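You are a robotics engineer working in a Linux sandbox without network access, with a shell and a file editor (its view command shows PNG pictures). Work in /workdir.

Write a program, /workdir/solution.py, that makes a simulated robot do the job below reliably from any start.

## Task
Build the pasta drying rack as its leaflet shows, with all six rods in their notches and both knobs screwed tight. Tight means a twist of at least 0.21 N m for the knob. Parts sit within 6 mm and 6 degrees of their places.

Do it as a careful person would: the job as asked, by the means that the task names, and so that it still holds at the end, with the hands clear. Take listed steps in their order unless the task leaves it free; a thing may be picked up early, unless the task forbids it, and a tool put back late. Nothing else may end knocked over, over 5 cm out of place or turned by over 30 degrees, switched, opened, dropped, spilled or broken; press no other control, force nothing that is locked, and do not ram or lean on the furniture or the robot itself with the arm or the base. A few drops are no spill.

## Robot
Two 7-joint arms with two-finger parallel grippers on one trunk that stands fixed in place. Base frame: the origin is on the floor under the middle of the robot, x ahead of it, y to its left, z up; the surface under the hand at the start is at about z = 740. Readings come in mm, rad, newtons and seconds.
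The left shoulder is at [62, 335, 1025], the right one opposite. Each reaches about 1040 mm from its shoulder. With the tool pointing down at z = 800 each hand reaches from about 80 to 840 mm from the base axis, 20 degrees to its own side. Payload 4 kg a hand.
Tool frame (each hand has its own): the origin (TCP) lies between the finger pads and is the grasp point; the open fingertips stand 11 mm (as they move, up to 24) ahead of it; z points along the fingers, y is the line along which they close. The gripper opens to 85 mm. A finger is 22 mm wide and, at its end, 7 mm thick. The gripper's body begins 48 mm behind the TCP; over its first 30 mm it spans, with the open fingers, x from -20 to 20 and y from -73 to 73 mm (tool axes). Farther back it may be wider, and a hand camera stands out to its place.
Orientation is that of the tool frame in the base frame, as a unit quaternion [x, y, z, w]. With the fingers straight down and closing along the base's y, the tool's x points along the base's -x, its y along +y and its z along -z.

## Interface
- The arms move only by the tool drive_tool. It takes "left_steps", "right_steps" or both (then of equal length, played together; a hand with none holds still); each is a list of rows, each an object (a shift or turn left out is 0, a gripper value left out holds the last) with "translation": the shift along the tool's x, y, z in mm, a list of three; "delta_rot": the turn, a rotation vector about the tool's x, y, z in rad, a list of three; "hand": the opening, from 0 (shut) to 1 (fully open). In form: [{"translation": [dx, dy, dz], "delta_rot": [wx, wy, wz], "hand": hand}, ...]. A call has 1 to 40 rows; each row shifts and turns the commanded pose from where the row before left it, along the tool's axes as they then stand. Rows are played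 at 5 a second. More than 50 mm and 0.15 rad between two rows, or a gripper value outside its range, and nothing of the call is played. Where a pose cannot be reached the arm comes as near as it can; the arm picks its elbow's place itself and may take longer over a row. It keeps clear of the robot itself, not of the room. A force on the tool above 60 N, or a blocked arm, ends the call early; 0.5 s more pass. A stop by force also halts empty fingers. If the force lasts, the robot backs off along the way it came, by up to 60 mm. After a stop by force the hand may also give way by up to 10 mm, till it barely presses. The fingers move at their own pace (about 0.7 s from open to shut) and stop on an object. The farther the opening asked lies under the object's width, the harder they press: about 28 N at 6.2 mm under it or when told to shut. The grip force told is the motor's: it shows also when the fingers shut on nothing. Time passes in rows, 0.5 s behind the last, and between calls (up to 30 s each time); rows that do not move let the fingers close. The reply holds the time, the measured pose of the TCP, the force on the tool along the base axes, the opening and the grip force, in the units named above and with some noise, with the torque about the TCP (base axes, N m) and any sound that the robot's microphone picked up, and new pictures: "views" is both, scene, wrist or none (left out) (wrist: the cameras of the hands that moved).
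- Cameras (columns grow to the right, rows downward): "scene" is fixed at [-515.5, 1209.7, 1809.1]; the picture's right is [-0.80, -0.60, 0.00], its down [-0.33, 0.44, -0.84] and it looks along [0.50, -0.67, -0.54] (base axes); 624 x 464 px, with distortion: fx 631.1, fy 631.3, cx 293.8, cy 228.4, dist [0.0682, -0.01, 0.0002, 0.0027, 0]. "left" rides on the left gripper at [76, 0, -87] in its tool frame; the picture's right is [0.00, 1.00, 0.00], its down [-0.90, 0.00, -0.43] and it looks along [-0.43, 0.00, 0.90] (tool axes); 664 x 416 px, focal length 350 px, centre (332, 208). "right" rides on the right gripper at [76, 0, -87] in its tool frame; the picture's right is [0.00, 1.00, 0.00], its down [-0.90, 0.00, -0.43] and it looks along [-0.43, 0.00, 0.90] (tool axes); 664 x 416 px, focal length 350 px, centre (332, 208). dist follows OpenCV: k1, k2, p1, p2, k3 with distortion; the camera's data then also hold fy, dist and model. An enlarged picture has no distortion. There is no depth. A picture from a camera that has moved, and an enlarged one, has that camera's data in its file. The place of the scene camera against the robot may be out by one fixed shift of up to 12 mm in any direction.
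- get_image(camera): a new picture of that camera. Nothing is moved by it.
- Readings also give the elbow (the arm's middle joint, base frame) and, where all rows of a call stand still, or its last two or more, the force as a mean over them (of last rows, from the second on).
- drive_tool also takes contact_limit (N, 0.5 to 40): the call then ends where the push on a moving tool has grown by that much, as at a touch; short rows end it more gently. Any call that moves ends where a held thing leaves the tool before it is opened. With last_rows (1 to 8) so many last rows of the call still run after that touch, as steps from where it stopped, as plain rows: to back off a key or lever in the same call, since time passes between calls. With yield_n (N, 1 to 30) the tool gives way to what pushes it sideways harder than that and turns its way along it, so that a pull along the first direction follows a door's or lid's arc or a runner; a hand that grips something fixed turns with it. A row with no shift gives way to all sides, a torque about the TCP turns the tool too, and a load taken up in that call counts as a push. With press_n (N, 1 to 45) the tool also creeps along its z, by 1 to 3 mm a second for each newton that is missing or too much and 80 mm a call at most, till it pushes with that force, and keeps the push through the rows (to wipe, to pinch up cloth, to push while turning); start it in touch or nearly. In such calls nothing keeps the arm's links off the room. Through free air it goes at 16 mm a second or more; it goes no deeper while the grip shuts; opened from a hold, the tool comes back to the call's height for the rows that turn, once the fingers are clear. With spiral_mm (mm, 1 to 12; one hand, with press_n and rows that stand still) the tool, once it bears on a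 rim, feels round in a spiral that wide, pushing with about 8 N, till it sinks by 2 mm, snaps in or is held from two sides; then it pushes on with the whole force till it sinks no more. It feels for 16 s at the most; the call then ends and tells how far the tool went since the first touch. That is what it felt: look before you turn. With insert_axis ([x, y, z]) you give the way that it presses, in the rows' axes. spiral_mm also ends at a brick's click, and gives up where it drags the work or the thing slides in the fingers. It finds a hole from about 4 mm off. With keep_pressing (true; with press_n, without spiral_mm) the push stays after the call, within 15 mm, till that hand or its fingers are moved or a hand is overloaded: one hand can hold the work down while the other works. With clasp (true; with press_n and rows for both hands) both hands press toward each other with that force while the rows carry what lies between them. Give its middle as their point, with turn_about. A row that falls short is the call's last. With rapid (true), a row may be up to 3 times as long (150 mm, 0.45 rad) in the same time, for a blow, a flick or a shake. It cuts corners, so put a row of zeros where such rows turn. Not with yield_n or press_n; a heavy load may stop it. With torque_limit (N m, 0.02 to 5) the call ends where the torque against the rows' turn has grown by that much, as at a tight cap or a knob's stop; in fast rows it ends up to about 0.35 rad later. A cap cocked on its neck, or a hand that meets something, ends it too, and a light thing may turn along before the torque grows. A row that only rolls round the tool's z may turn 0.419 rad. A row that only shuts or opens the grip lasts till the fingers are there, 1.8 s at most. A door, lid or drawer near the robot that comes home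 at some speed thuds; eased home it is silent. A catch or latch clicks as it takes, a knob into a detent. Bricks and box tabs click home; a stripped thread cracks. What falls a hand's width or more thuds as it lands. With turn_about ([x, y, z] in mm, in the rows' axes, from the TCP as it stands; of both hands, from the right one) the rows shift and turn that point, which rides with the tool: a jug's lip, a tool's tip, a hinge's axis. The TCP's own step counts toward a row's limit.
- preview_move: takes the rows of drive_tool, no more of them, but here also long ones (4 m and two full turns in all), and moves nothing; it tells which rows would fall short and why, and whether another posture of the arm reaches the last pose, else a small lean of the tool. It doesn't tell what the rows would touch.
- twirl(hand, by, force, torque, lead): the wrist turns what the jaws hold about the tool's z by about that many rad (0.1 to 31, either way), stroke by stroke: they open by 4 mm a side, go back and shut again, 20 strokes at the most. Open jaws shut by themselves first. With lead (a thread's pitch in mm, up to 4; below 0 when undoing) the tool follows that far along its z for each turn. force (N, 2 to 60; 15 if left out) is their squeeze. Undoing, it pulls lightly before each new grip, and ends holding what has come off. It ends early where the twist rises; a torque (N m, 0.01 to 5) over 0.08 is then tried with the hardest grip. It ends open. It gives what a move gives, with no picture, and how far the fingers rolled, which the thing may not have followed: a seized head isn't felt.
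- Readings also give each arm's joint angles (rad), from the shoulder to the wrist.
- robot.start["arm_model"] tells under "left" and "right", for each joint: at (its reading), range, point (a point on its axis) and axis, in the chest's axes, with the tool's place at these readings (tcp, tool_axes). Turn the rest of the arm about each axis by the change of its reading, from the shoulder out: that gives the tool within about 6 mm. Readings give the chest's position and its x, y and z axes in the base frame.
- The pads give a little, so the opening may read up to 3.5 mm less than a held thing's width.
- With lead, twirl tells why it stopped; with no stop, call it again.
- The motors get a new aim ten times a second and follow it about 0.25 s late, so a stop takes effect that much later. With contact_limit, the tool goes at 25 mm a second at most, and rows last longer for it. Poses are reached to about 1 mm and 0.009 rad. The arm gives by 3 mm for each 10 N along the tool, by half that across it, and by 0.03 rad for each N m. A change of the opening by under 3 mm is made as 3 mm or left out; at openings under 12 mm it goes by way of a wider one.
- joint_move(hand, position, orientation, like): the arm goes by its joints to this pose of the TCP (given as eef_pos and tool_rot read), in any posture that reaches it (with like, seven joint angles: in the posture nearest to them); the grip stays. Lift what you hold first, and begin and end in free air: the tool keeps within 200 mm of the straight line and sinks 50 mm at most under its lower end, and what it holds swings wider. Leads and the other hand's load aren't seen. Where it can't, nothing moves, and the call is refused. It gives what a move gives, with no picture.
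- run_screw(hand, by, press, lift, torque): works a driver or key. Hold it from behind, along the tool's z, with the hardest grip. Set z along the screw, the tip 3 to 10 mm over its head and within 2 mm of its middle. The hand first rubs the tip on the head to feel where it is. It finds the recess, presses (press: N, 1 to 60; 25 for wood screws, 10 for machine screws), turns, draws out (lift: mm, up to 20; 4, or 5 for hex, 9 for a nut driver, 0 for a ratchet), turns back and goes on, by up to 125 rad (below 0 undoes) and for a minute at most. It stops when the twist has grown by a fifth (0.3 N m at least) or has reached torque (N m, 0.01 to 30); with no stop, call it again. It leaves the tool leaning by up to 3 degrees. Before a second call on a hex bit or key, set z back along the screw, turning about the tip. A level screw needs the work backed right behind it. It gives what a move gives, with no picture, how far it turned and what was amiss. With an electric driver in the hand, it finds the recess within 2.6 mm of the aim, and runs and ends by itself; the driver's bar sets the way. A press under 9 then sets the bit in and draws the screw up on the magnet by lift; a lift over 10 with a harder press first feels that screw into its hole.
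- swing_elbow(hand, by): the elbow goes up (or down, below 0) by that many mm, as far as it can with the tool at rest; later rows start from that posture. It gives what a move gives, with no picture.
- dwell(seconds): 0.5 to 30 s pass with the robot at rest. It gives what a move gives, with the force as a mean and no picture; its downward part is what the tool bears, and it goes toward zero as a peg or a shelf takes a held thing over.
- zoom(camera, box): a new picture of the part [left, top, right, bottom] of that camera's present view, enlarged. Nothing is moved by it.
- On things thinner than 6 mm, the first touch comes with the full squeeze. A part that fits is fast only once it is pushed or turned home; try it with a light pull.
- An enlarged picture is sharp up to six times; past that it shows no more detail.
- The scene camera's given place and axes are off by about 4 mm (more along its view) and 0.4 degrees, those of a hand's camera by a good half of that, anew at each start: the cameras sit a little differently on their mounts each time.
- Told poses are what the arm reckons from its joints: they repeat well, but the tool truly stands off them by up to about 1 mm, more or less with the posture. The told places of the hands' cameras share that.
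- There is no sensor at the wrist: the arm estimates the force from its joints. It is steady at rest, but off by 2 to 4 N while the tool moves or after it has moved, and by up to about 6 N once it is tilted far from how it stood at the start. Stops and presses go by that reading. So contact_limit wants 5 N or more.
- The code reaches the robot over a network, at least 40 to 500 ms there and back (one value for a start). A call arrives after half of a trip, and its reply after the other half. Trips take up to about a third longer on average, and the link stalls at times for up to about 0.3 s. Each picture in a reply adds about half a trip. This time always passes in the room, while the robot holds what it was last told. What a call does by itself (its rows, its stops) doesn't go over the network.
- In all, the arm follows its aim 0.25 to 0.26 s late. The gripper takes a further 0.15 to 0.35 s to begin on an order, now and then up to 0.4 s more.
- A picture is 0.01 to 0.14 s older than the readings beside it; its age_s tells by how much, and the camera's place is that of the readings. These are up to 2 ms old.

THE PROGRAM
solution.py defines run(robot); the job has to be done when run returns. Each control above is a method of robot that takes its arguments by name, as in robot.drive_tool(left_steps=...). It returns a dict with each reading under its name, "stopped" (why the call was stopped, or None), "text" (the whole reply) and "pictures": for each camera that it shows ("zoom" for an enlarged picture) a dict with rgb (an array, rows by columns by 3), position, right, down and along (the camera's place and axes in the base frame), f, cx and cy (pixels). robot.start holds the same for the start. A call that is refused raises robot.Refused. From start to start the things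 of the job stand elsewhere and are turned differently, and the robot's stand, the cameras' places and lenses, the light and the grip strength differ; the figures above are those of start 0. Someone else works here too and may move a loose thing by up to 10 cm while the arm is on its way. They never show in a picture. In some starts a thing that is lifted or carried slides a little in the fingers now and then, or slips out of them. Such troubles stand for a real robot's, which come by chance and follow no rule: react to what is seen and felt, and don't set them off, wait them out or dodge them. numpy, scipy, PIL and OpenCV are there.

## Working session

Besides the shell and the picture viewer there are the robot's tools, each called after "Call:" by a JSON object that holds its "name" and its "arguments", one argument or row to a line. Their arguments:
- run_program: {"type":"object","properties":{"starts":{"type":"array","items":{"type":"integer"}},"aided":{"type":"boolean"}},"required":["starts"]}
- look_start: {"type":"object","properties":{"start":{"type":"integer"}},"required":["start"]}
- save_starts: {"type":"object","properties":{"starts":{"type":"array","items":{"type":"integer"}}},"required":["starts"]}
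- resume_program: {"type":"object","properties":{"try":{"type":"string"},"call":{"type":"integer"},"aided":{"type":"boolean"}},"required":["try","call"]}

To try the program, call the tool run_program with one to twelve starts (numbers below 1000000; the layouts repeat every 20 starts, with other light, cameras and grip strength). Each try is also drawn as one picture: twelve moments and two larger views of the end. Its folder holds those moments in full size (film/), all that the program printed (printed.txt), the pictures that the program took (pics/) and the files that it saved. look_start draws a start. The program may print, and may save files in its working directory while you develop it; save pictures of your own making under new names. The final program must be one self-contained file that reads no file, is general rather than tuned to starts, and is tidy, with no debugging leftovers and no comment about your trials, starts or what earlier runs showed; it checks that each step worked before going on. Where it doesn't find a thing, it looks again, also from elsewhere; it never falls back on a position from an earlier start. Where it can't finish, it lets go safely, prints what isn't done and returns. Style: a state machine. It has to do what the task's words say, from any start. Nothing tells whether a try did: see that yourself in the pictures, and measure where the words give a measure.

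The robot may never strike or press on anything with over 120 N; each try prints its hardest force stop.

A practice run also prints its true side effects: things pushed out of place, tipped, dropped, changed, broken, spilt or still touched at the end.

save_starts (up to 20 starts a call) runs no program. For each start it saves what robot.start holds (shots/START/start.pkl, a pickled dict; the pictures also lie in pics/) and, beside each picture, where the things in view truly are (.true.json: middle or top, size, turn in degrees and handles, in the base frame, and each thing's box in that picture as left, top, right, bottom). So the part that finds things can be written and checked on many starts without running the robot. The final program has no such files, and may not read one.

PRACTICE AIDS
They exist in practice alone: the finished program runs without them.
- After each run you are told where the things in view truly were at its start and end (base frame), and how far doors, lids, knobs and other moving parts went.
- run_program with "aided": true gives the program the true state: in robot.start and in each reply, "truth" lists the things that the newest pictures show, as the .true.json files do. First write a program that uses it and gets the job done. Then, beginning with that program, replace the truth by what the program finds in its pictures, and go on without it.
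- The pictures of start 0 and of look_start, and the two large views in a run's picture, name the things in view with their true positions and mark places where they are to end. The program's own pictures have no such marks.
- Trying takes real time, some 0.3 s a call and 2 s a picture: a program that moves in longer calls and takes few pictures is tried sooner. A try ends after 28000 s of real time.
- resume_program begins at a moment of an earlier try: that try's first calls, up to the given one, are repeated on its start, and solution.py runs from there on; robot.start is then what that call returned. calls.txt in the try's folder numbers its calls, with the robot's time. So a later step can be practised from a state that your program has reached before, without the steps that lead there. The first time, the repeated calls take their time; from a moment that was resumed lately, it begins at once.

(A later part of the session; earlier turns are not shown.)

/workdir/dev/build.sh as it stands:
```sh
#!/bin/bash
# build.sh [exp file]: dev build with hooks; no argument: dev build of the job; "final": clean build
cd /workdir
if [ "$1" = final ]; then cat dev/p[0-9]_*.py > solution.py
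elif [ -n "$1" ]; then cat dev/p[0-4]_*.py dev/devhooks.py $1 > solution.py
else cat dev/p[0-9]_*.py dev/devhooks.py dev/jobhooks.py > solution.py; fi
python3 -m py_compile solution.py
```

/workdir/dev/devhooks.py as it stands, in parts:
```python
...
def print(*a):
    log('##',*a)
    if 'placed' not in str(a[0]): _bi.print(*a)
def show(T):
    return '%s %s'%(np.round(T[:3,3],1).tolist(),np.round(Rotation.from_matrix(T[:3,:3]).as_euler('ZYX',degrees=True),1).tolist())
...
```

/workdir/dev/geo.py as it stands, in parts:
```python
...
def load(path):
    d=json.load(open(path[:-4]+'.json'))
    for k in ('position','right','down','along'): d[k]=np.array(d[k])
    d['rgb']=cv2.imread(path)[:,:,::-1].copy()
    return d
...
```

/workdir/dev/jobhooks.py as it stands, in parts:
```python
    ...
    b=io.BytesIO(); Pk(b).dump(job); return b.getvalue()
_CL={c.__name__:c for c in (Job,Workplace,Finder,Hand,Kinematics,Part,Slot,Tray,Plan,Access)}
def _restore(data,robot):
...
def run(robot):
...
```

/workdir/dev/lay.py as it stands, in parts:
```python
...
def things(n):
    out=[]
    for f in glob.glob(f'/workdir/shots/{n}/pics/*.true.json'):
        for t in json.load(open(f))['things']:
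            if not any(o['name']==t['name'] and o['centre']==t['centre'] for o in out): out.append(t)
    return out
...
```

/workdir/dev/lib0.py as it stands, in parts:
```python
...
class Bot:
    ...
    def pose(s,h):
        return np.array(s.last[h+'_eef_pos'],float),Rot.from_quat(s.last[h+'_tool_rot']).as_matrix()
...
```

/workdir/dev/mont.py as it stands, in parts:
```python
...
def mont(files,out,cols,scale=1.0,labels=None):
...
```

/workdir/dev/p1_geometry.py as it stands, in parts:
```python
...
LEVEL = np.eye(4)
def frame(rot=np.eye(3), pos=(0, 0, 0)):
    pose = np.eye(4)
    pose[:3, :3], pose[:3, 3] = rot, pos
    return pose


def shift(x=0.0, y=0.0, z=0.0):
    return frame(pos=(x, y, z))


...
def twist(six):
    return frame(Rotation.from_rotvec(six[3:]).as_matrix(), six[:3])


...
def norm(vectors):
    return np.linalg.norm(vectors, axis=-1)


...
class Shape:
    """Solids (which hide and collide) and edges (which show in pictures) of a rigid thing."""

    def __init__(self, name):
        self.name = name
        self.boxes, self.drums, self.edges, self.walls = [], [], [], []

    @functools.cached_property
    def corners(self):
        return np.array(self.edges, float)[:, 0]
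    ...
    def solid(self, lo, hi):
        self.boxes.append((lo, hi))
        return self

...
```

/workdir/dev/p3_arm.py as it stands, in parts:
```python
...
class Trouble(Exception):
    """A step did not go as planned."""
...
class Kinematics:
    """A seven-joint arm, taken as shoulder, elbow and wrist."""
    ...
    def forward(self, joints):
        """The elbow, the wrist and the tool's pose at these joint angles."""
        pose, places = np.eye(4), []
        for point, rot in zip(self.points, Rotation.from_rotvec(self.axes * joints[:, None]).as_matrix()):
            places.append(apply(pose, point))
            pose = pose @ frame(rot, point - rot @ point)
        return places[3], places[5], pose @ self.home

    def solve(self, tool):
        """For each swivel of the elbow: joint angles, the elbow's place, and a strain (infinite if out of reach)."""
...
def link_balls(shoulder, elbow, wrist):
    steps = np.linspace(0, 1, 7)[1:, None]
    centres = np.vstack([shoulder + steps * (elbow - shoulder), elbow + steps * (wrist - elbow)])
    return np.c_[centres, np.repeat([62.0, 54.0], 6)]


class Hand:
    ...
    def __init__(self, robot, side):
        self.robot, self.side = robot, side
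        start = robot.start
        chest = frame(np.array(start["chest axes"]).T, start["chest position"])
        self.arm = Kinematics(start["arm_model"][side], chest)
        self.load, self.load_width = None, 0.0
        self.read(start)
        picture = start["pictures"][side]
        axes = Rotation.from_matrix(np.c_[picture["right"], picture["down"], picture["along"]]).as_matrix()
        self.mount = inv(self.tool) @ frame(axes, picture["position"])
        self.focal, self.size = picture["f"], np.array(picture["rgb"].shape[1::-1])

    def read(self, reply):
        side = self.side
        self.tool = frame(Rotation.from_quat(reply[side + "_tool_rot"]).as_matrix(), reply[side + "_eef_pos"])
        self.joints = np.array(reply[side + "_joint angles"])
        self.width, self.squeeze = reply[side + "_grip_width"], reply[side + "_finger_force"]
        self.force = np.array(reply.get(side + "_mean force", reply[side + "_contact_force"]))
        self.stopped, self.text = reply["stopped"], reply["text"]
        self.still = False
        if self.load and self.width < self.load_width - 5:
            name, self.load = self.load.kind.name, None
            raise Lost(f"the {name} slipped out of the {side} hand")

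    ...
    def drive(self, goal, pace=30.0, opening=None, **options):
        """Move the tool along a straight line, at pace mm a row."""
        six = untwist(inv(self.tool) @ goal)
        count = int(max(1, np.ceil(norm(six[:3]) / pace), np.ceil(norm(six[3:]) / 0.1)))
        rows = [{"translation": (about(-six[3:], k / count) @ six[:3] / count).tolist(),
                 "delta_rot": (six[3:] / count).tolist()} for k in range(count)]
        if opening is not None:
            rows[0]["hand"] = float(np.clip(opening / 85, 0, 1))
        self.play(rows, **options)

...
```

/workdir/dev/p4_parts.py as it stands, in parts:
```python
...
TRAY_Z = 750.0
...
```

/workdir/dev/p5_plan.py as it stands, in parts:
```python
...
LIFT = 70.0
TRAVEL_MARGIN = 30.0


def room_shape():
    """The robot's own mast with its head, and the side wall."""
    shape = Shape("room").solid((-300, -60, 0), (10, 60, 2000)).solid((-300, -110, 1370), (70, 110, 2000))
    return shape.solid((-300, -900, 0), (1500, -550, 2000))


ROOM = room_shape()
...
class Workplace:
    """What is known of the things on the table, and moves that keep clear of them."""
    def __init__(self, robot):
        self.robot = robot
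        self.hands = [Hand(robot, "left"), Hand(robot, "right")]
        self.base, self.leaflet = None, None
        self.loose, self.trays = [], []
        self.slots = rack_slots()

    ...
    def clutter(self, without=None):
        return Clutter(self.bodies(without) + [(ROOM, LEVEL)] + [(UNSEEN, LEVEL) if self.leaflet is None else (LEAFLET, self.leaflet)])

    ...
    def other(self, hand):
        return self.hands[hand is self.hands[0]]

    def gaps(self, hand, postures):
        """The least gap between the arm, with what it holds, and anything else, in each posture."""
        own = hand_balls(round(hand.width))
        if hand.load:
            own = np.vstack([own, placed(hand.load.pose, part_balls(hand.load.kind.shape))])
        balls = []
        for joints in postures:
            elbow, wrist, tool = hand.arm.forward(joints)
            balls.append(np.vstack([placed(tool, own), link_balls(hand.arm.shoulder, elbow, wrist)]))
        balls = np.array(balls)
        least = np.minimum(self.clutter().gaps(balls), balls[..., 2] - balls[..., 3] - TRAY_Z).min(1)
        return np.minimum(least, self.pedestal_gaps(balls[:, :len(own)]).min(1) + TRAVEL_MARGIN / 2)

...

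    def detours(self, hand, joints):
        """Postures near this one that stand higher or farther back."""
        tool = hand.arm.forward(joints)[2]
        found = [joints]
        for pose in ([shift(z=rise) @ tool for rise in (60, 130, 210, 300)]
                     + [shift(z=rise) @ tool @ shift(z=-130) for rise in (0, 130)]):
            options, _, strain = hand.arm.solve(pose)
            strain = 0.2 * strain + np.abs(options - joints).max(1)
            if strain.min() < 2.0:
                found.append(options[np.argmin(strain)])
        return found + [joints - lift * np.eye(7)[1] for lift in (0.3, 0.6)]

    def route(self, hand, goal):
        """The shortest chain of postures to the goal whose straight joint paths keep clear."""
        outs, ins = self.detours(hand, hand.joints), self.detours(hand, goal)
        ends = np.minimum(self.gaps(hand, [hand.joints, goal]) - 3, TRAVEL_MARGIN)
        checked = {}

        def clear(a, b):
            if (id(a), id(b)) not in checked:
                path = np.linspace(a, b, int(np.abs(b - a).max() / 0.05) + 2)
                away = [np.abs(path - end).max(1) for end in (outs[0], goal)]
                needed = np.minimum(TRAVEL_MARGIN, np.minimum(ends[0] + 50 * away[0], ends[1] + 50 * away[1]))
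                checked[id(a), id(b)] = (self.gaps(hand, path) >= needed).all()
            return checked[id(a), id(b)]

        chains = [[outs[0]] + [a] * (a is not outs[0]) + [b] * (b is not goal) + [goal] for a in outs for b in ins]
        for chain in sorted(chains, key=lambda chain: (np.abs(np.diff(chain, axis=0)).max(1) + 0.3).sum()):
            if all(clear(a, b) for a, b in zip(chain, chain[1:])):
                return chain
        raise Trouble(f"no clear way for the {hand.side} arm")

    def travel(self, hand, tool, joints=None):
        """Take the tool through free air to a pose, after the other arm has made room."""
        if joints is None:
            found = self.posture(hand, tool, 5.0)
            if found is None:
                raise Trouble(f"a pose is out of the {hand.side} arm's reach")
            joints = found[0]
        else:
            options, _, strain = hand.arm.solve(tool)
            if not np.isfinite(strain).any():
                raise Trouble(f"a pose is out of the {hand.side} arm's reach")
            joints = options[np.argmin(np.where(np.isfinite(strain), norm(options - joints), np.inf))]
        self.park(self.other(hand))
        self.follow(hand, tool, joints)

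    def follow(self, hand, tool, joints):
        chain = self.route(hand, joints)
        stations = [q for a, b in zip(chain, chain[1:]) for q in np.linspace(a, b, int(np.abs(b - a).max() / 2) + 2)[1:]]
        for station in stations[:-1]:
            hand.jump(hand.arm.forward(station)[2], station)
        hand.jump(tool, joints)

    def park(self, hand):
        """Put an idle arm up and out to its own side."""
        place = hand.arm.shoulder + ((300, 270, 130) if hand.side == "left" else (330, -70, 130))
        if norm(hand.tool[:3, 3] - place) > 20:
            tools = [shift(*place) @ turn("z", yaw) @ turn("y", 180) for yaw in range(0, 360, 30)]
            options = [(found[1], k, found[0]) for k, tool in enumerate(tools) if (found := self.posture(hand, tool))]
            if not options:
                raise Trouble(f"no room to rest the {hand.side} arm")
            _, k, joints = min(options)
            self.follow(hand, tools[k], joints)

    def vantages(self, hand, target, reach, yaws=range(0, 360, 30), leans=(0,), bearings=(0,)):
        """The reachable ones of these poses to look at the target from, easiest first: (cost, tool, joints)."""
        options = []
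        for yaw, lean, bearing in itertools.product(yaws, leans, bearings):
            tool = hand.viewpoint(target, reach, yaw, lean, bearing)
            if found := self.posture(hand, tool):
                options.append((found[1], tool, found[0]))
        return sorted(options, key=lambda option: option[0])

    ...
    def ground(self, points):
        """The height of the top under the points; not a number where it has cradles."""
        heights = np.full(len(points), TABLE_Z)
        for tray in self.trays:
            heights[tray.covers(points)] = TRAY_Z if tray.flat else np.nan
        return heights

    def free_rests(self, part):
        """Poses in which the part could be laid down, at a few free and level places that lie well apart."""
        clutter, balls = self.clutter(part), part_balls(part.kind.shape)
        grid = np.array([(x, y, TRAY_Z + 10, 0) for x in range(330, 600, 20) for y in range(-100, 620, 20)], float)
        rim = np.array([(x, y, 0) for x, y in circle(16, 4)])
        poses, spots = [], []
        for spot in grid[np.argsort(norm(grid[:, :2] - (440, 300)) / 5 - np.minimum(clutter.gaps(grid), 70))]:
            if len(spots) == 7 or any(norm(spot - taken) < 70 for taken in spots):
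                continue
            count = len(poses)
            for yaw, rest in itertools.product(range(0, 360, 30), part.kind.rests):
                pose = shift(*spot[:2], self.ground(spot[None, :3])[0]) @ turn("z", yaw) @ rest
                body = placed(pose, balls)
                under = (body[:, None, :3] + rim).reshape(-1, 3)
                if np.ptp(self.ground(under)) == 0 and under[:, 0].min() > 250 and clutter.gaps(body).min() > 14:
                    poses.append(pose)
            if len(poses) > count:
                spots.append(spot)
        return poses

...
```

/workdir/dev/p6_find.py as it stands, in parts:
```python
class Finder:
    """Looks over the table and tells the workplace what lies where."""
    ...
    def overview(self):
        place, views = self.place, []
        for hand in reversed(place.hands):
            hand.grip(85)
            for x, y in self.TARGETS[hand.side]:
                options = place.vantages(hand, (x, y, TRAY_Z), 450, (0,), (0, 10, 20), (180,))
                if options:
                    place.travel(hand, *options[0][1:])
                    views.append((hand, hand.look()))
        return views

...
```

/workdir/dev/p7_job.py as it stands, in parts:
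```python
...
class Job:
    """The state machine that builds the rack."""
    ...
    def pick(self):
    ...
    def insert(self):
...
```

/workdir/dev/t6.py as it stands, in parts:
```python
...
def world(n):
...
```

View /workdir/dev/m1.png

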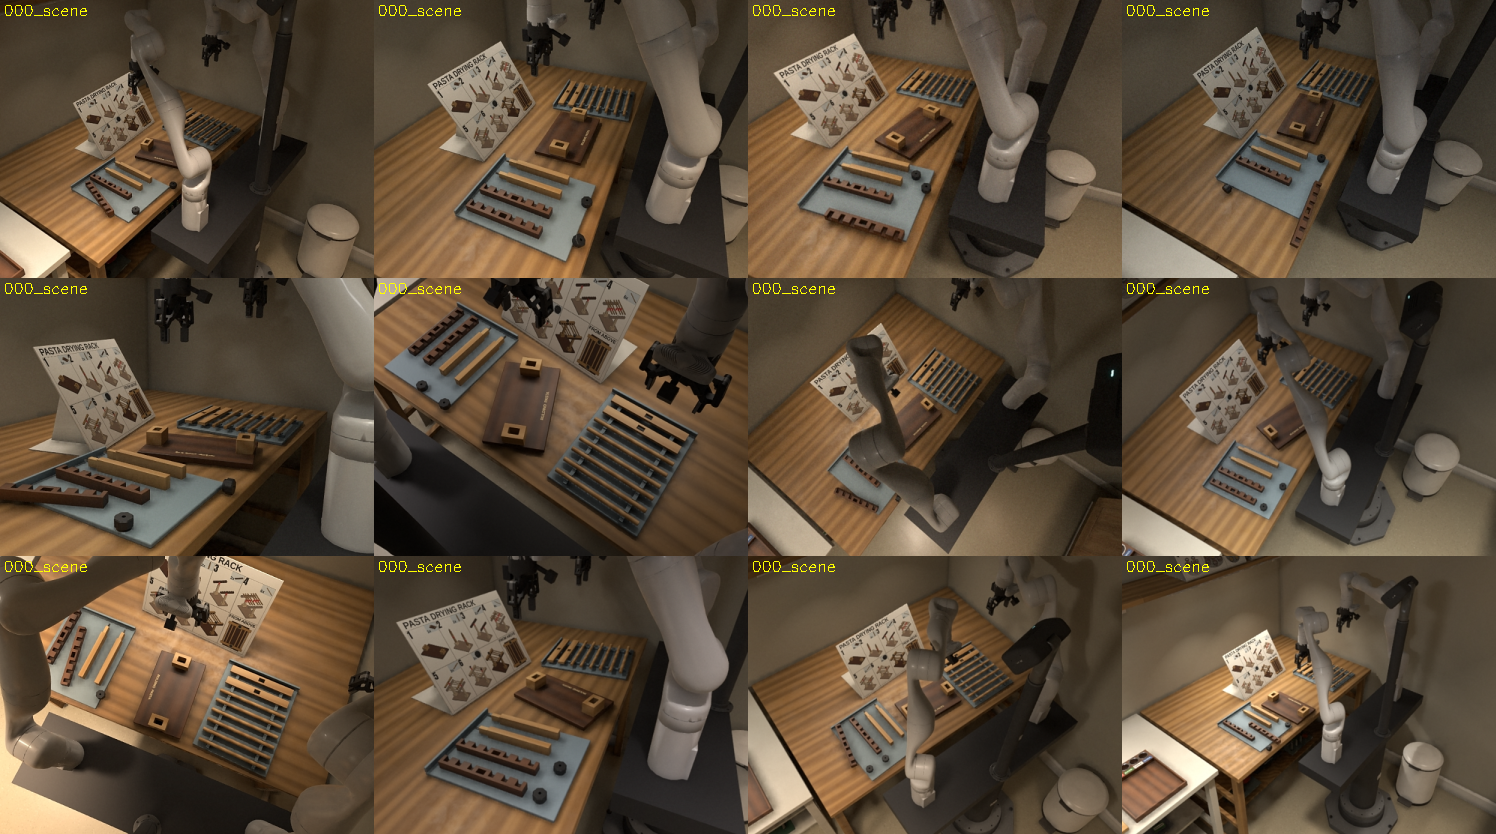

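```bash
cd /workdir; python3 - <<'E'
import json,numpy as np,cv2,glob,sys
sys.path.insert(0,'dev'); from mont import mont
ims=[]
xs=np.arange(1100,100,-5.);ys=np.arange(1000,-800,-5.)
G=np.stack(np.meshgrid(xs,ys,[740.],indexing='ij'),-1).reshape(-1,3)
for n in range(20):
    c=json.load(open(f'shots/{n}/pics/000_scene.json')); im=cv2.imread(f'shots/{n}/pics/000_scene.png'); im=(255*(im/255.)**.7).astype(np.uint8)
    R=np.array([c['right'],c['down'],c['along']]); K=np.array([[c['f'],0,c['cx']],[0,c.get('fy',c['f']),c['cy']],[0,0,1]])
    p=cv2.projectPoints((G-c['position'])@R.T,np.zeros(3),np.zeros(3),K,np.array(c['dist']))[0].reshape(len(xs),len(ys),2).astype(np.float32)
    o=cv2.remap(im,p,None,cv2.INTER_LINEAR)
    for y in (-500,-600,700): o[::4,int((1000-y)/5)]=(0,255,0)
    o[int((1100-200)/5),::4]=(0,255,0)
    ims.append(o)
mont(ims,'dev/m1.png',4,1,list(map(str,range(20))))
E
```

```text
(no output)
```

View /workdir/dev/m1.png

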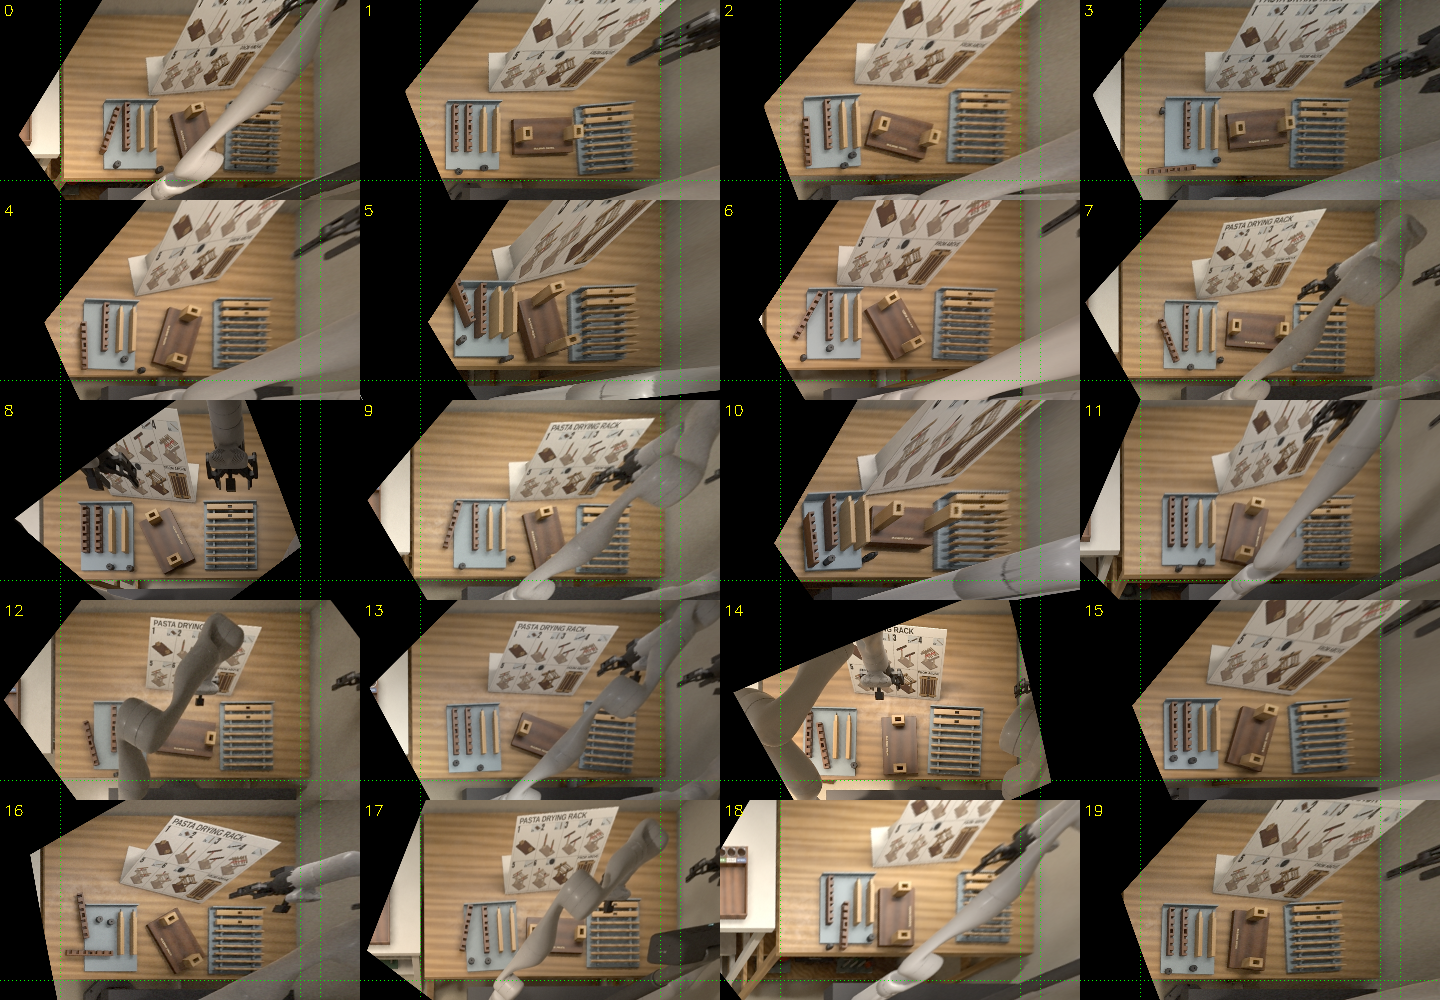

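```bash
cd /workdir; python3 - <<'E'
s=open('dev/p5_plan.py').read()
a=s.index('def room_shape'); b=s.index('UNSEEN')
s=s[:a]+'''def room_shape(wall):
    """The robot's own mast with its head, the side wall, and the far wall with its shelf."""
    shape = Shape("room").solid((-300, -60, 0), (10, 60, 2000)).solid((-300, -110, 1370), (70, 110, 2000))
    shape.solid((-300, -1200, 0), (1500, wall, 2000))
    return shape.solid((980, -900, 0), (1500, 1500, 2000)).solid((800, -900, 1200), (1500, 1500, 2000))


'''+s[b:]
s=s.replace("[(ROOM, LEVEL)]","[(self.room, LEVEL)]")
s=s.replace('''        self.base, self.leaflet = None, None
''','''        elbow, _, tool = self.hands[1].arm.forward(self.hands[1].joints)
        self.room = room_shape(min(NEAREST_WALL, elbow[1] - 45, tool[1, 3] - 60))
        self.base, self.leaflet = None, None
''')
s=s.replace("TRAVEL_MARGIN = 30.0\n","TRAVEL_MARGIN = 30.0\nNEAREST_WALL = -455.0\n")
s=s.replace('''                if np.ptp(self.ground(under)) == 0 and under[:, 0].min() > 250 and clutter.gaps(body).min() > 14:''','''                if np.ptp(self.ground(under)) == 0 and under[:, 0].min() > front and clutter.gaps(body).min() > 14:''')
s=s.replace('''        poses, spots = [], []
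''','''        front = max([(tray.pose[0, 3] - tray.half.max() for tray in self.trays), 330][:1][0], default=330) + 20
        poses, spots = [], []
''').replace("max([(tray.pose[0, 3] - tray.half.max() for tray in self.trays), 330][:1][0], default=330)","max((tray.pose[0, 3] - tray.half.max() for tray in self.trays), default=330)")
open('dev/p5_plan.py','w').write(s)
s=open('dev/p6_find.py').read()
s=s.replace("450, (0,), (0, 10, 20), (180,))","450, (165, 180, 195), (0, 10, 20), (180,))")
open('dev/p6_find.py','w').write(s)
E
dev/build.sh
```

```text
(no output)
```

Call:
{"name": "run_program", "arguments": {
  "starts": [15],
  "aided": true
}}

```text
start 15: the program crashed; ended at 0 s after 0 calls; force stops 0; side effects: none; picture: runs/010_start15/film.png
truly, at the start (base frame, mm): rack base middle [395.0, 171.0, 767.0], turned -16.0 degrees; post middle [446.0, 355.0, 764.0], turned 90.0 degrees; notched arm middle [449.0, 485.0, 761.0], turned -90.0 degrees; keeper strip middle [492.0, -157.0, 763.0], turned -176.0 degrees; post middle [446.0, 417.0, 764.0], turned 90.0 degrees; notched arm middle [449.0, 549.0, 761.0], turned -90.0 degrees; keeper strip middle [537.0, -154.0, 763.0], turned -176.0 degrees; rod middle [263.0, -171.0, 764.0], turned -86.0 degrees; rod middle [300.0, -169.0, 764.0], turned -86.0 degrees; rod middle [337.0, -166.0, 764.0], turned -86.0 degrees; rod middle [374.0, -164.0, 764.0], turned -86.0 degrees; rod middle [411.0, -162.0, 764.0], turned -86.0 degrees; rod middle [448.0, -160.0, 764.0], turned -86.0 degrees; knob middle [301.0, 550.0, 760.0], turned -45.0 degrees; knob middle [290.0, 461.0, 760.0], turned -149.0 degrees; pasta rack leaflet middle [738.0, 151.0, 873.0], turned -98.0 degrees
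truly, at the end (base frame, mm): rack base middle [395.0, 171.0, 767.0], turned -16.0 degrees; post middle [446.0, 355.0, 764.0], turned 90.0 degrees; notched arm middle [449.0, 485.0, 761.0], turned -90.0 degrees; keeper strip middle [492.0, -157.0, 763.0], turned -176.0 degrees; post middle [446.0, 417.0, 764.0], turned 90.0 degrees; notched arm middle [449.0, 549.0, 761.0], turned -90.0 degrees; keeper strip middle [537.0, -154.0, 763.0], turned -176.0 degrees; rod middle [263.0, -171.0, 764.0], turned -86.0 degrees; rod middle [300.0, -169.0, 764.0], turned -86.0 degrees; rod middle [337.0, -166.0, 764.0], turned -86.0 degrees; rod middle [374.0, -164.0, 764.0], turned -86.0 degrees; rod middle [411.0, -162.0, 764.0], turned -86.0 degrees; rod middle [448.0, -160.0, 764.0], turned -86.0 degrees; knob middle [301.0, 550.0, 760.0], turned -45.0 degrees; knob middle [290.0, 461.0, 760.0], turned -149.0 degrees; pasta rack leaflet middle [738.0, 151.0, 873.0], turned -98.0 degrees
Traceback (most recent call last):
  File "solution.py", line 1532, in run
    try: Job(spy).run()
         ~~~~~~~~~~~~^^
  File "solution.py", line 1180, in run
    state = getattr(self, state.name.lower())()
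  File "solution.py", line 1499, in g
    open('s%04d_%s.pkl'%(_calls[0],name),'wb').write(_state(self))
                                                     ~~~~~~^^^^^^
  File "solution.py", line 1485, in _state
    b=io.BytesIO(); Pk(b).dump(job); return b.getvalue()
                    ~~~~~~~~~~^^^^^
_pickle.PicklingError: Can't pickle <class '<run_path>.Shape'>: import of module '<run_path>' failed
```

```bash
cd /workdir; sed -i 's/for c in (Job,Workplace/for c in (Shape,Job,Workplace/' dev/jobhooks.py
cat > dev/mock.py <<'E'
# offline kinematic dry run: mock.py starts...
import sys,os,pickle,glob,time,numpy as np
sys.path.insert(0,'/workdir/dev'); from lay import things
src=''.join(open(f).read() for f in sorted(glob.glob('/workdir/dev/p[0-9]_*.py'))+['/workdir/dev/devhooks.py','/workdir/dev/jobhooks.py'])
d=f'/tmp/mock{os.getpid()}'; os.makedirs(d,exist_ok=True); os.chdir(d); open('s.py','w').write(src)
exec(compile(src,d+'/s.py','exec'))
class Fit:
    def __init__(s,views,shape,guess,dev,screens=()): s.pose=guess; s.support=1; s.length=500; s.information=np.eye(6)
calibrate=lambda h,v,s,p,d:p
Finder.survey=_truth_survey
if hasattr(Finder,'inspect'): Finder.inspect=lambda s,p,*a: None
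_JOB=[None]; _ji=Job.__init__
def _ji2(s,r): _ji(s,r); _JOB[0]=s
Job.__init__=_ji2
class Mock:
    class Refused(Exception): pass
    def __init__(s,n):
        s.start=pickle.load(open(f'/workdir/shots/{n}/start.pkl','rb')); s.start['truth']=things(n); s.t=0; s.calls=0; s.pics=0
        chest=frame(np.array(s.start['chest axes']).T,s.start['chest position'])
        s.k={h:Kinematics(s.start['arm_model'][h],chest) for h in('left','right')}
        s.q={h:np.array(s.start[h+'_joint angles']) for h in s.k}; s.T={h:s.k[h].forward(s.q[h])[2] for h in s.k}; s.w={h:85 for h in s.k}
    def reply(s,**k):
        s.calls+=1; s.t+=0.3; r=dict(stopped=None,text='',clock=s.t,pictures={}); r.update(k)
        for h in s.k: r.update({h+'_tool_rot':Rotation.from_matrix(s.T[h][:3,:3]).as_quat(),h+'_eef_pos':s.T[h][:3,3],h+'_joint angles':s.q[h],h+'_grip_width':s.w[h],h+'_finger_force':0,h+'_contact_force':[0,0,0],h+'_torque':[0,0,0]})
        return r
    def dwell(s,seconds): s.t+=seconds; return s.reply()
    def joint_move(s,hand,position,orientation,like):
        s.t+=np.abs(s.q[hand]-like).max()/0.33+0.5; s.q[hand]=np.array(like); s.T[hand]=frame(Rotation.from_quat(orientation).as_matrix(),position); return s.reply()
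    def drive_tool(s,left_steps=None,right_steps=None,**o):
        h='left' if left_steps else 'right'; rows=left_steps or right_steps; s.t+=0.5+0.2*len(rows)
        for r in rows:
            assert norm(r.get('translation',[0,0,0]))<=50
            s.T[h]=s.T[h]@twist(np.r_[r.get('translation',[0,0,0]),r.get('delta_rot',[0,0,0])])
            if 'hand' in r: s.w[h]=r['hand']*85 or _JOB[0].plan.pick.grasp.width
            q,_,c=s.k[h].solve(s.T[h]); ch=np.where(np.isfinite(c),np.abs(q-s.q[h]).max(1),np.inf)
            if ch.min()>0.6: _bi.print('  !! drive out of reach',h,show(s.T[h]),sys._getframe(5).f_code.co_name,sys._getframe(6).f_code.co_name)
            else: s.q[h]=q[np.argmin(ch)]
        return s.reply()
    def twirl(s,hand,by,**k): s.t+=30; s.w[hand]=38; return s.reply(stopped='tight')
    def get_image(s,camera): s.pics+=1; return s.reply(pictures=s.start['pictures'])
    def zoom(s,camera,box): s.pics+=1; return s.reply(pictures={'zoom':s.start['pictures'][camera]})
_pk.dump=lambda *a:None; _state=lambda j:b''
if os.environ.get('PATCH'): exec(open('/workdir/'+os.environ['PATCH']).read())
for n in map(int,sys.argv[1:]):
    m=Mock(n); t=time.time(); run(m); _bi.print(n,'sim %.0f s, calls %d, pics %d, real %.0f s, built %d'%(m.t,m.calls,m.pics,time.time()-t,len(_JOB[0].place.built)),d,flush=True)
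E
export OMP_NUM_THREADS=1 OPENBLAS_NUM_THREADS=1; python3 dev/mock.py 15 2>&1 | tail -30
```

```text
SURVEY: no room to rest the right arm
15 sim 20 s, calls 11, pics 2, real 0 s, built 0 /tmp/mock2034
```

```bash
cd /workdir; python3 - <<'E'
s=open('dev/p5_plan.py').read()
a=s.index('    def park(self'); b=s.index('    def vantages')
s=s[:a]+'''    def park(self, hand):
        """Stand an idle arm up tall, out of the other's way."""
        joints = np.r_[REST[hand.side], np.clip(hand.joints[6], -1.6, 1.6)]
        if np.abs(hand.joints - joints)[[1, 3, 5]].max() > 0.2:
            self.follow(hand, hand.arm.forward(joints)[2], joints)

'''+s[b:]
s=s.replace("NEAREST_WALL = -455.0\n","NEAREST_WALL = -455.0\nREST = {\"left\": (-0.5, -0.2, 0.0, 1.2, 0.0, 1.2), \"right\": (0.0, -0.2, 0.0, 1.2, 0.0, 1.2)}\n")
s=s.replace("max() / 2) + 2)[1:]]","max() / 1.6) + 2)[1:]]")
s=s.replace('''        least = np.minimum(self.clutter().gaps(balls), balls[..., 2] - balls[..., 3] - TRAY_Z).min(1)
''','''        other = self.other(hand)
        elbow, wrist, tool = other.arm.forward(np.r_[REST[other.side], 0.0])
        idle = np.vstack([link_balls(other.arm.shoulder, elbow, wrist), link_balls(wrist, wrist, tool[:3, 3])[6:]])
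        between = (norm(balls[..., None, :3] - idle[:, :3]) - idle[:, 3]).min(-1) - balls[..., 3] - 20
        least = np.min([self.clutter().gaps(balls), balls[..., 2] - balls[..., 3] - TRAY_Z, between], (0, 2))
''')
open('dev/p5_plan.py','w').write(s)
E
cat > /tmp/pp.py <<'E'
E
export OMP_NUM_THREADS=1 OPENBLAS_NUM_THREADS=1; python3 - <<'E'
exec(open('/workdir/dev/t6.py').read().split("if __name__")[0])
W=world(15)
for h in W.hands: print([np.round(x).tolist() if x.ndim==1 else show(x) for x in h.arm.forward(np.r_[REST[h.side],0])])
E
python3 dev/mock.py 15 2>&1 | tail -30
```

```text
[[-16.0, 295.0, 1437.0], [219.0, 416.0, 1607.0], '[438.64, 535.86, 1424.9] [28.67, -53.96, -179.99]']
[[-24.0, -335.0, 1437.0], [241.0, -329.0, 1607.0], '[491.16, -328.36, 1425.02] [0.03, -53.95, 180.0]']
  !! drive out of reach left [438.7, 535.9, 1424.9] [-62.3, 1.4, -126.1] _truth_survey survey
  !! drive out of reach right [491.2, -328.4, 1425.0] [-13.6, -53.2, -169.0] _truth_survey survey
  !! drive out of reach left [438.7, 535.8, 1424.9] [119.7, 1.3, 126.1] g run
PICK: no clear way for the left arm
15 sim 248 s, calls 143, pics 28, real 2 s, built 2 /tmp/mock2053
```

```bash
cd /workdir; cat > dev/patch.py <<'E'
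_r=Workplace.route
def _r2(self,hand,goal):
    try: return _r(self,hand,goal)
    except Trouble:
        outs,ins=self.detours(hand,hand.joints),self.detours(hand,goal)
        _bi.print('from',show(hand.tool),hand.joints,'to',show(hand.arm.forward(goal)[2]),goal)
        for a in outs[1:]: _bi.print('out',a,self.gaps(hand,np.linspace(outs[0],a,8)).round())
        for a in ins[1:]: _bi.print('in',a,self.gaps(hand,np.linspace(goal,a,8)).round())
        raise
Workplace.route=_r2
E
sed -i "s/            if ch.min()>0.6:/            if 'translation' not in r: pass\n            elif ch.min()>0.6:/" dev/mock.py
export OMP_NUM_THREADS=1 OPENBLAS_NUM_THREADS=1; PATCH=dev/patch.py python3 dev/mock.py 15 2>&1 | tail -30
```

```text
from [205.6, 163.6, 913.3] [-106.0, 50.0, -180.0] [ 1.15  0.6  -0.3   1.98  0.45  1.47  0.11] to [449.5, 548.1, 846.3] [0.1, 0.0, -180.0] [-0.51  0.57  0.    1.8   0.    0.78  0.51]
out [ 1.11  0.47 -0.36  1.93  0.42  1.63  0.17] [29. 29. 29. 29. 29. 29. 27. 26.]
out [ 1.37  0.34 -0.    1.83  0.37  1.77  0.4 ] [ 29.  19.  11.   6.  -2.  -6.  -8. -16.]
out [1.78 0.28 0.53 1.67 0.36 1.95 0.64] [ 29.   6. -13. -23. -36. -36. -46. -44.]
out [1.47 0.58 0.   1.59 0.3  1.79 0.32] [ 29.  19.   9.  -1. -12. -22. -32. -43.]
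out [ 1.15  0.3  -0.3   1.98  0.45  1.47  0.11] [29. 25. 24. 19. 16. 11.  4.  2.]
out [ 1.15  0.   -0.3   1.98  0.45  1.47  0.11] [ 29.  24.  16.   4.   0. -10. -19. -20.]
in [-0.51  0.47  0.    1.72  0.    0.95  0.51] [ 53.  61.  69.  78.  86.  95. 104. 112.]
in [-0.51  0.39  0.    1.6   0.    1.15  0.51] [ 53.  70.  88. 106. 125. 144. 163. 182.]
in [-0.51  0.33 -0.    1.42  0.    1.39  0.51] [ 53.  80. 108. 138. 168. 199. 205. 207.]
in [-0.51  0.32  0.    1.14  0.    1.67  0.51] [ 53.  90. 130. 173. 203. 204. 206. 207.]
in [-0.51  0.39 -0.    1.6   0.    1.15  0.51] [ 53.  70.  88. 106. 125. 144. 163. 182.]
in [-0.51  0.32 -0.    1.28  0.    1.54  0.51] [ 53.  85. 120. 157. 195. 204. 206. 207.]
in [-0.51  0.27  0.    1.8   0.    0.78  0.51] [ 53.  71.  90. 109. 128. 148. 168. 188.]
in [-0.51 -0.03  0.    1.8   0.    0.78  0.51] [ 53.  90. 128. 168. 205. 187. 171. 156.]
PICK: no clear way for the left arm
15 sim 248 s, calls 143, pics 28, real 2 s, built 2 /tmp/mock2071
```

```bash
cd /workdir; python3 - <<'E'
s=open('dev/p5_plan.py').read()
s=s.replace("solid((-300, -60, 0), (10, 60, 2000)).solid((-300, -110, 1370), (70, 110, 2000))","solid((-300, -25, 0), (-30, 25, 2000)).solid((-300, -50, 1440), (30, 50, 2000))")
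a=s.index('    def detours(self'); b=s.index('    def travel(self')
s=s[:a]+'''    def detours(self, hand, joints):
        """Postures near this one that stand higher or farther back."""
        tool = hand.arm.forward(joints)[2]
        found = [joints]
        for pose in ([shift(z=rise) @ tool for rise in (60, 130, 210, 300)]
                     + [shift(z=rise) @ tool @ shift(z=-130) for rise in (0, 130)]):
            options, _, strain = hand.arm.solve(pose)
            change = np.abs(options - joints).max(1)
            for k in {np.argmin(change + share * strain) for share in (0.1, 1.0)}:
                if np.isfinite(strain[k]) and change[k] < 1.8:
                    found.append(options[k])
        return found + [joints - (0, back, 0, out, 0, 0, 0) for back, out in ((0.3, 0), (0.6, 0), (0, 0.6), (0.3, 0.8))
                        if joints[3] - out > 0.2]

    def route(self, hand, goal):
        """The shortest chain of postures to the goal whose straight joint paths keep clear."""
        start = hand.joints
        outs, ins = self.detours(hand, start), self.detours(hand, goal)
        ends = self.gaps(hand, [start, goal]) - 3
        checked = {}

        def slack(a, b):
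            """The margin that a leg keeps, apart from what it cannot keep near the route's ends."""
            if (id(a), id(b)) not in checked:
                path = np.linspace(a, b, int(np.abs(b - a).max() / 0.05) + 2)
                gaps = self.gaps(hand, path)
                excused = gaps >= np.minimum(*[end + 50 * np.abs(path - q).max(1) for end, q in zip(ends, (start, goal))])
                checked[id(a), id(b)] = gaps[~excused].min(initial=np.inf)
            return checked[id(a), id(b)]

        chains = [[start] + [a] * (a is not start) + [b] * (b is not goal) + [goal] for a in outs for b in ins]
        chains.sort(key=lambda chain: (np.abs(np.diff(chain, axis=0)).max(1) + 0.3).sum())
        for margin, chain in itertools.product((TRAVEL_MARGIN, TRAVEL_MARGIN / 2), chains):
            if all(slack(a, b) >= margin for a, b in zip(chain, chain[1:])):
                return chain
        raise Trouble(f"no clear way for the {hand.side} arm")

'''+s[b:]
open('dev/p5_plan.py','w').write(s)
E
export OMP_NUM_THREADS=1 OPENBLAS_NUM_THREADS=1; PATCH=dev/patch.py python3 dev/mock.py 15 2>&1 | tail -30; dev/build.sh
```

```text
knob over seat 0.0 [0 0 0]
SCREW: stop here
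15 sim 746 s, calls 551, pics 103, real 6 s, built 12 /tmp/mock2088
```

Call:
{"name": "run_program", "arguments": {
  "starts": [15],
  "aided": true
}}

```text
start 15: the program ran to its end; ended at 749 s after 582 calls; force stops 0; side effects: rack board r is still touched; picture: runs/011_start15/film.png
truly, at the start (base frame, mm): rack base middle [395.0, 171.0, 767.0], turned -16.0 degrees; post middle [446.0, 355.0, 764.0], turned 90.0 degrees; notched arm middle [449.0, 485.0, 761.0], turned -90.0 degrees; keeper strip middle [492.0, -157.0, 763.0], turned -176.0 degrees; post middle [446.0, 417.0, 764.0], turned 90.0 degrees; notched arm middle [449.0, 549.0, 761.0], turned -90.0 degrees; keeper strip middle [537.0, -154.0, 763.0], turned -176.0 degrees; rod middle [263.0, -171.0, 764.0], turned -86.0 degrees; rod middle [300.0, -169.0, 764.0], turned -86.0 degrees; rod middle [337.0, -166.0, 764.0], turned -86.0 degrees; rod middle [374.0, -164.0, 764.0], turned -86.0 degrees; rod middle [411.0, -162.0, 764.0], turned -86.0 degrees; rod middle [448.0, -160.0, 764.0], turned -86.0 degrees; knob middle [301.0, 550.0, 760.0], turned -45.0 degrees; knob middle [290.0, 461.0, 760.0], turned -149.0 degrees; pasta rack leaflet middle [738.0, 151.0, 873.0], turned -98.0 degrees
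truly, at the end (base frame, mm): rack base middle [395.0, 171.0, 767.0], turned -16.0 degrees; post middle [505.0, 138.0, 870.0], turned 163.0 degrees; notched arm middle [284.0, 203.0, 949.0], turned -17.0 degrees; keeper strip middle [492.0, -157.0, 763.0], turned -177.0 degrees; post middle [284.0, 203.0, 870.0], turned 163.0 degrees; notched arm middle [505.0, 138.0, 949.0], turned 163.0 degrees; keeper strip middle [537.0, -154.0, 763.0], turned -177.0 degrees; rod middle [413.0, 230.0, 953.0], turned -17.0 degrees; rod middle [377.0, 111.0, 953.0], turned -16.0 degrees; rod middle [366.0, 79.0, 953.0], turned -16.0 degrees; rod middle [421.0, 262.0, 953.0], turned -17.0 degrees; rod middle [402.0, 197.0, 953.0], turned -16.0 degrees; rod middle [387.0, 143.0, 953.0], turned -16.0 degrees; knob middle [301.0, 550.0, 760.0], turned -45.0 degrees; knob middle [290.0, 461.0, 760.0], turned -149.0 degrees; rod board middle [404.0, -162.0, 753.0], turned -87.0 degrees
PICK: the fingers met something on their way to the keeper strip
```

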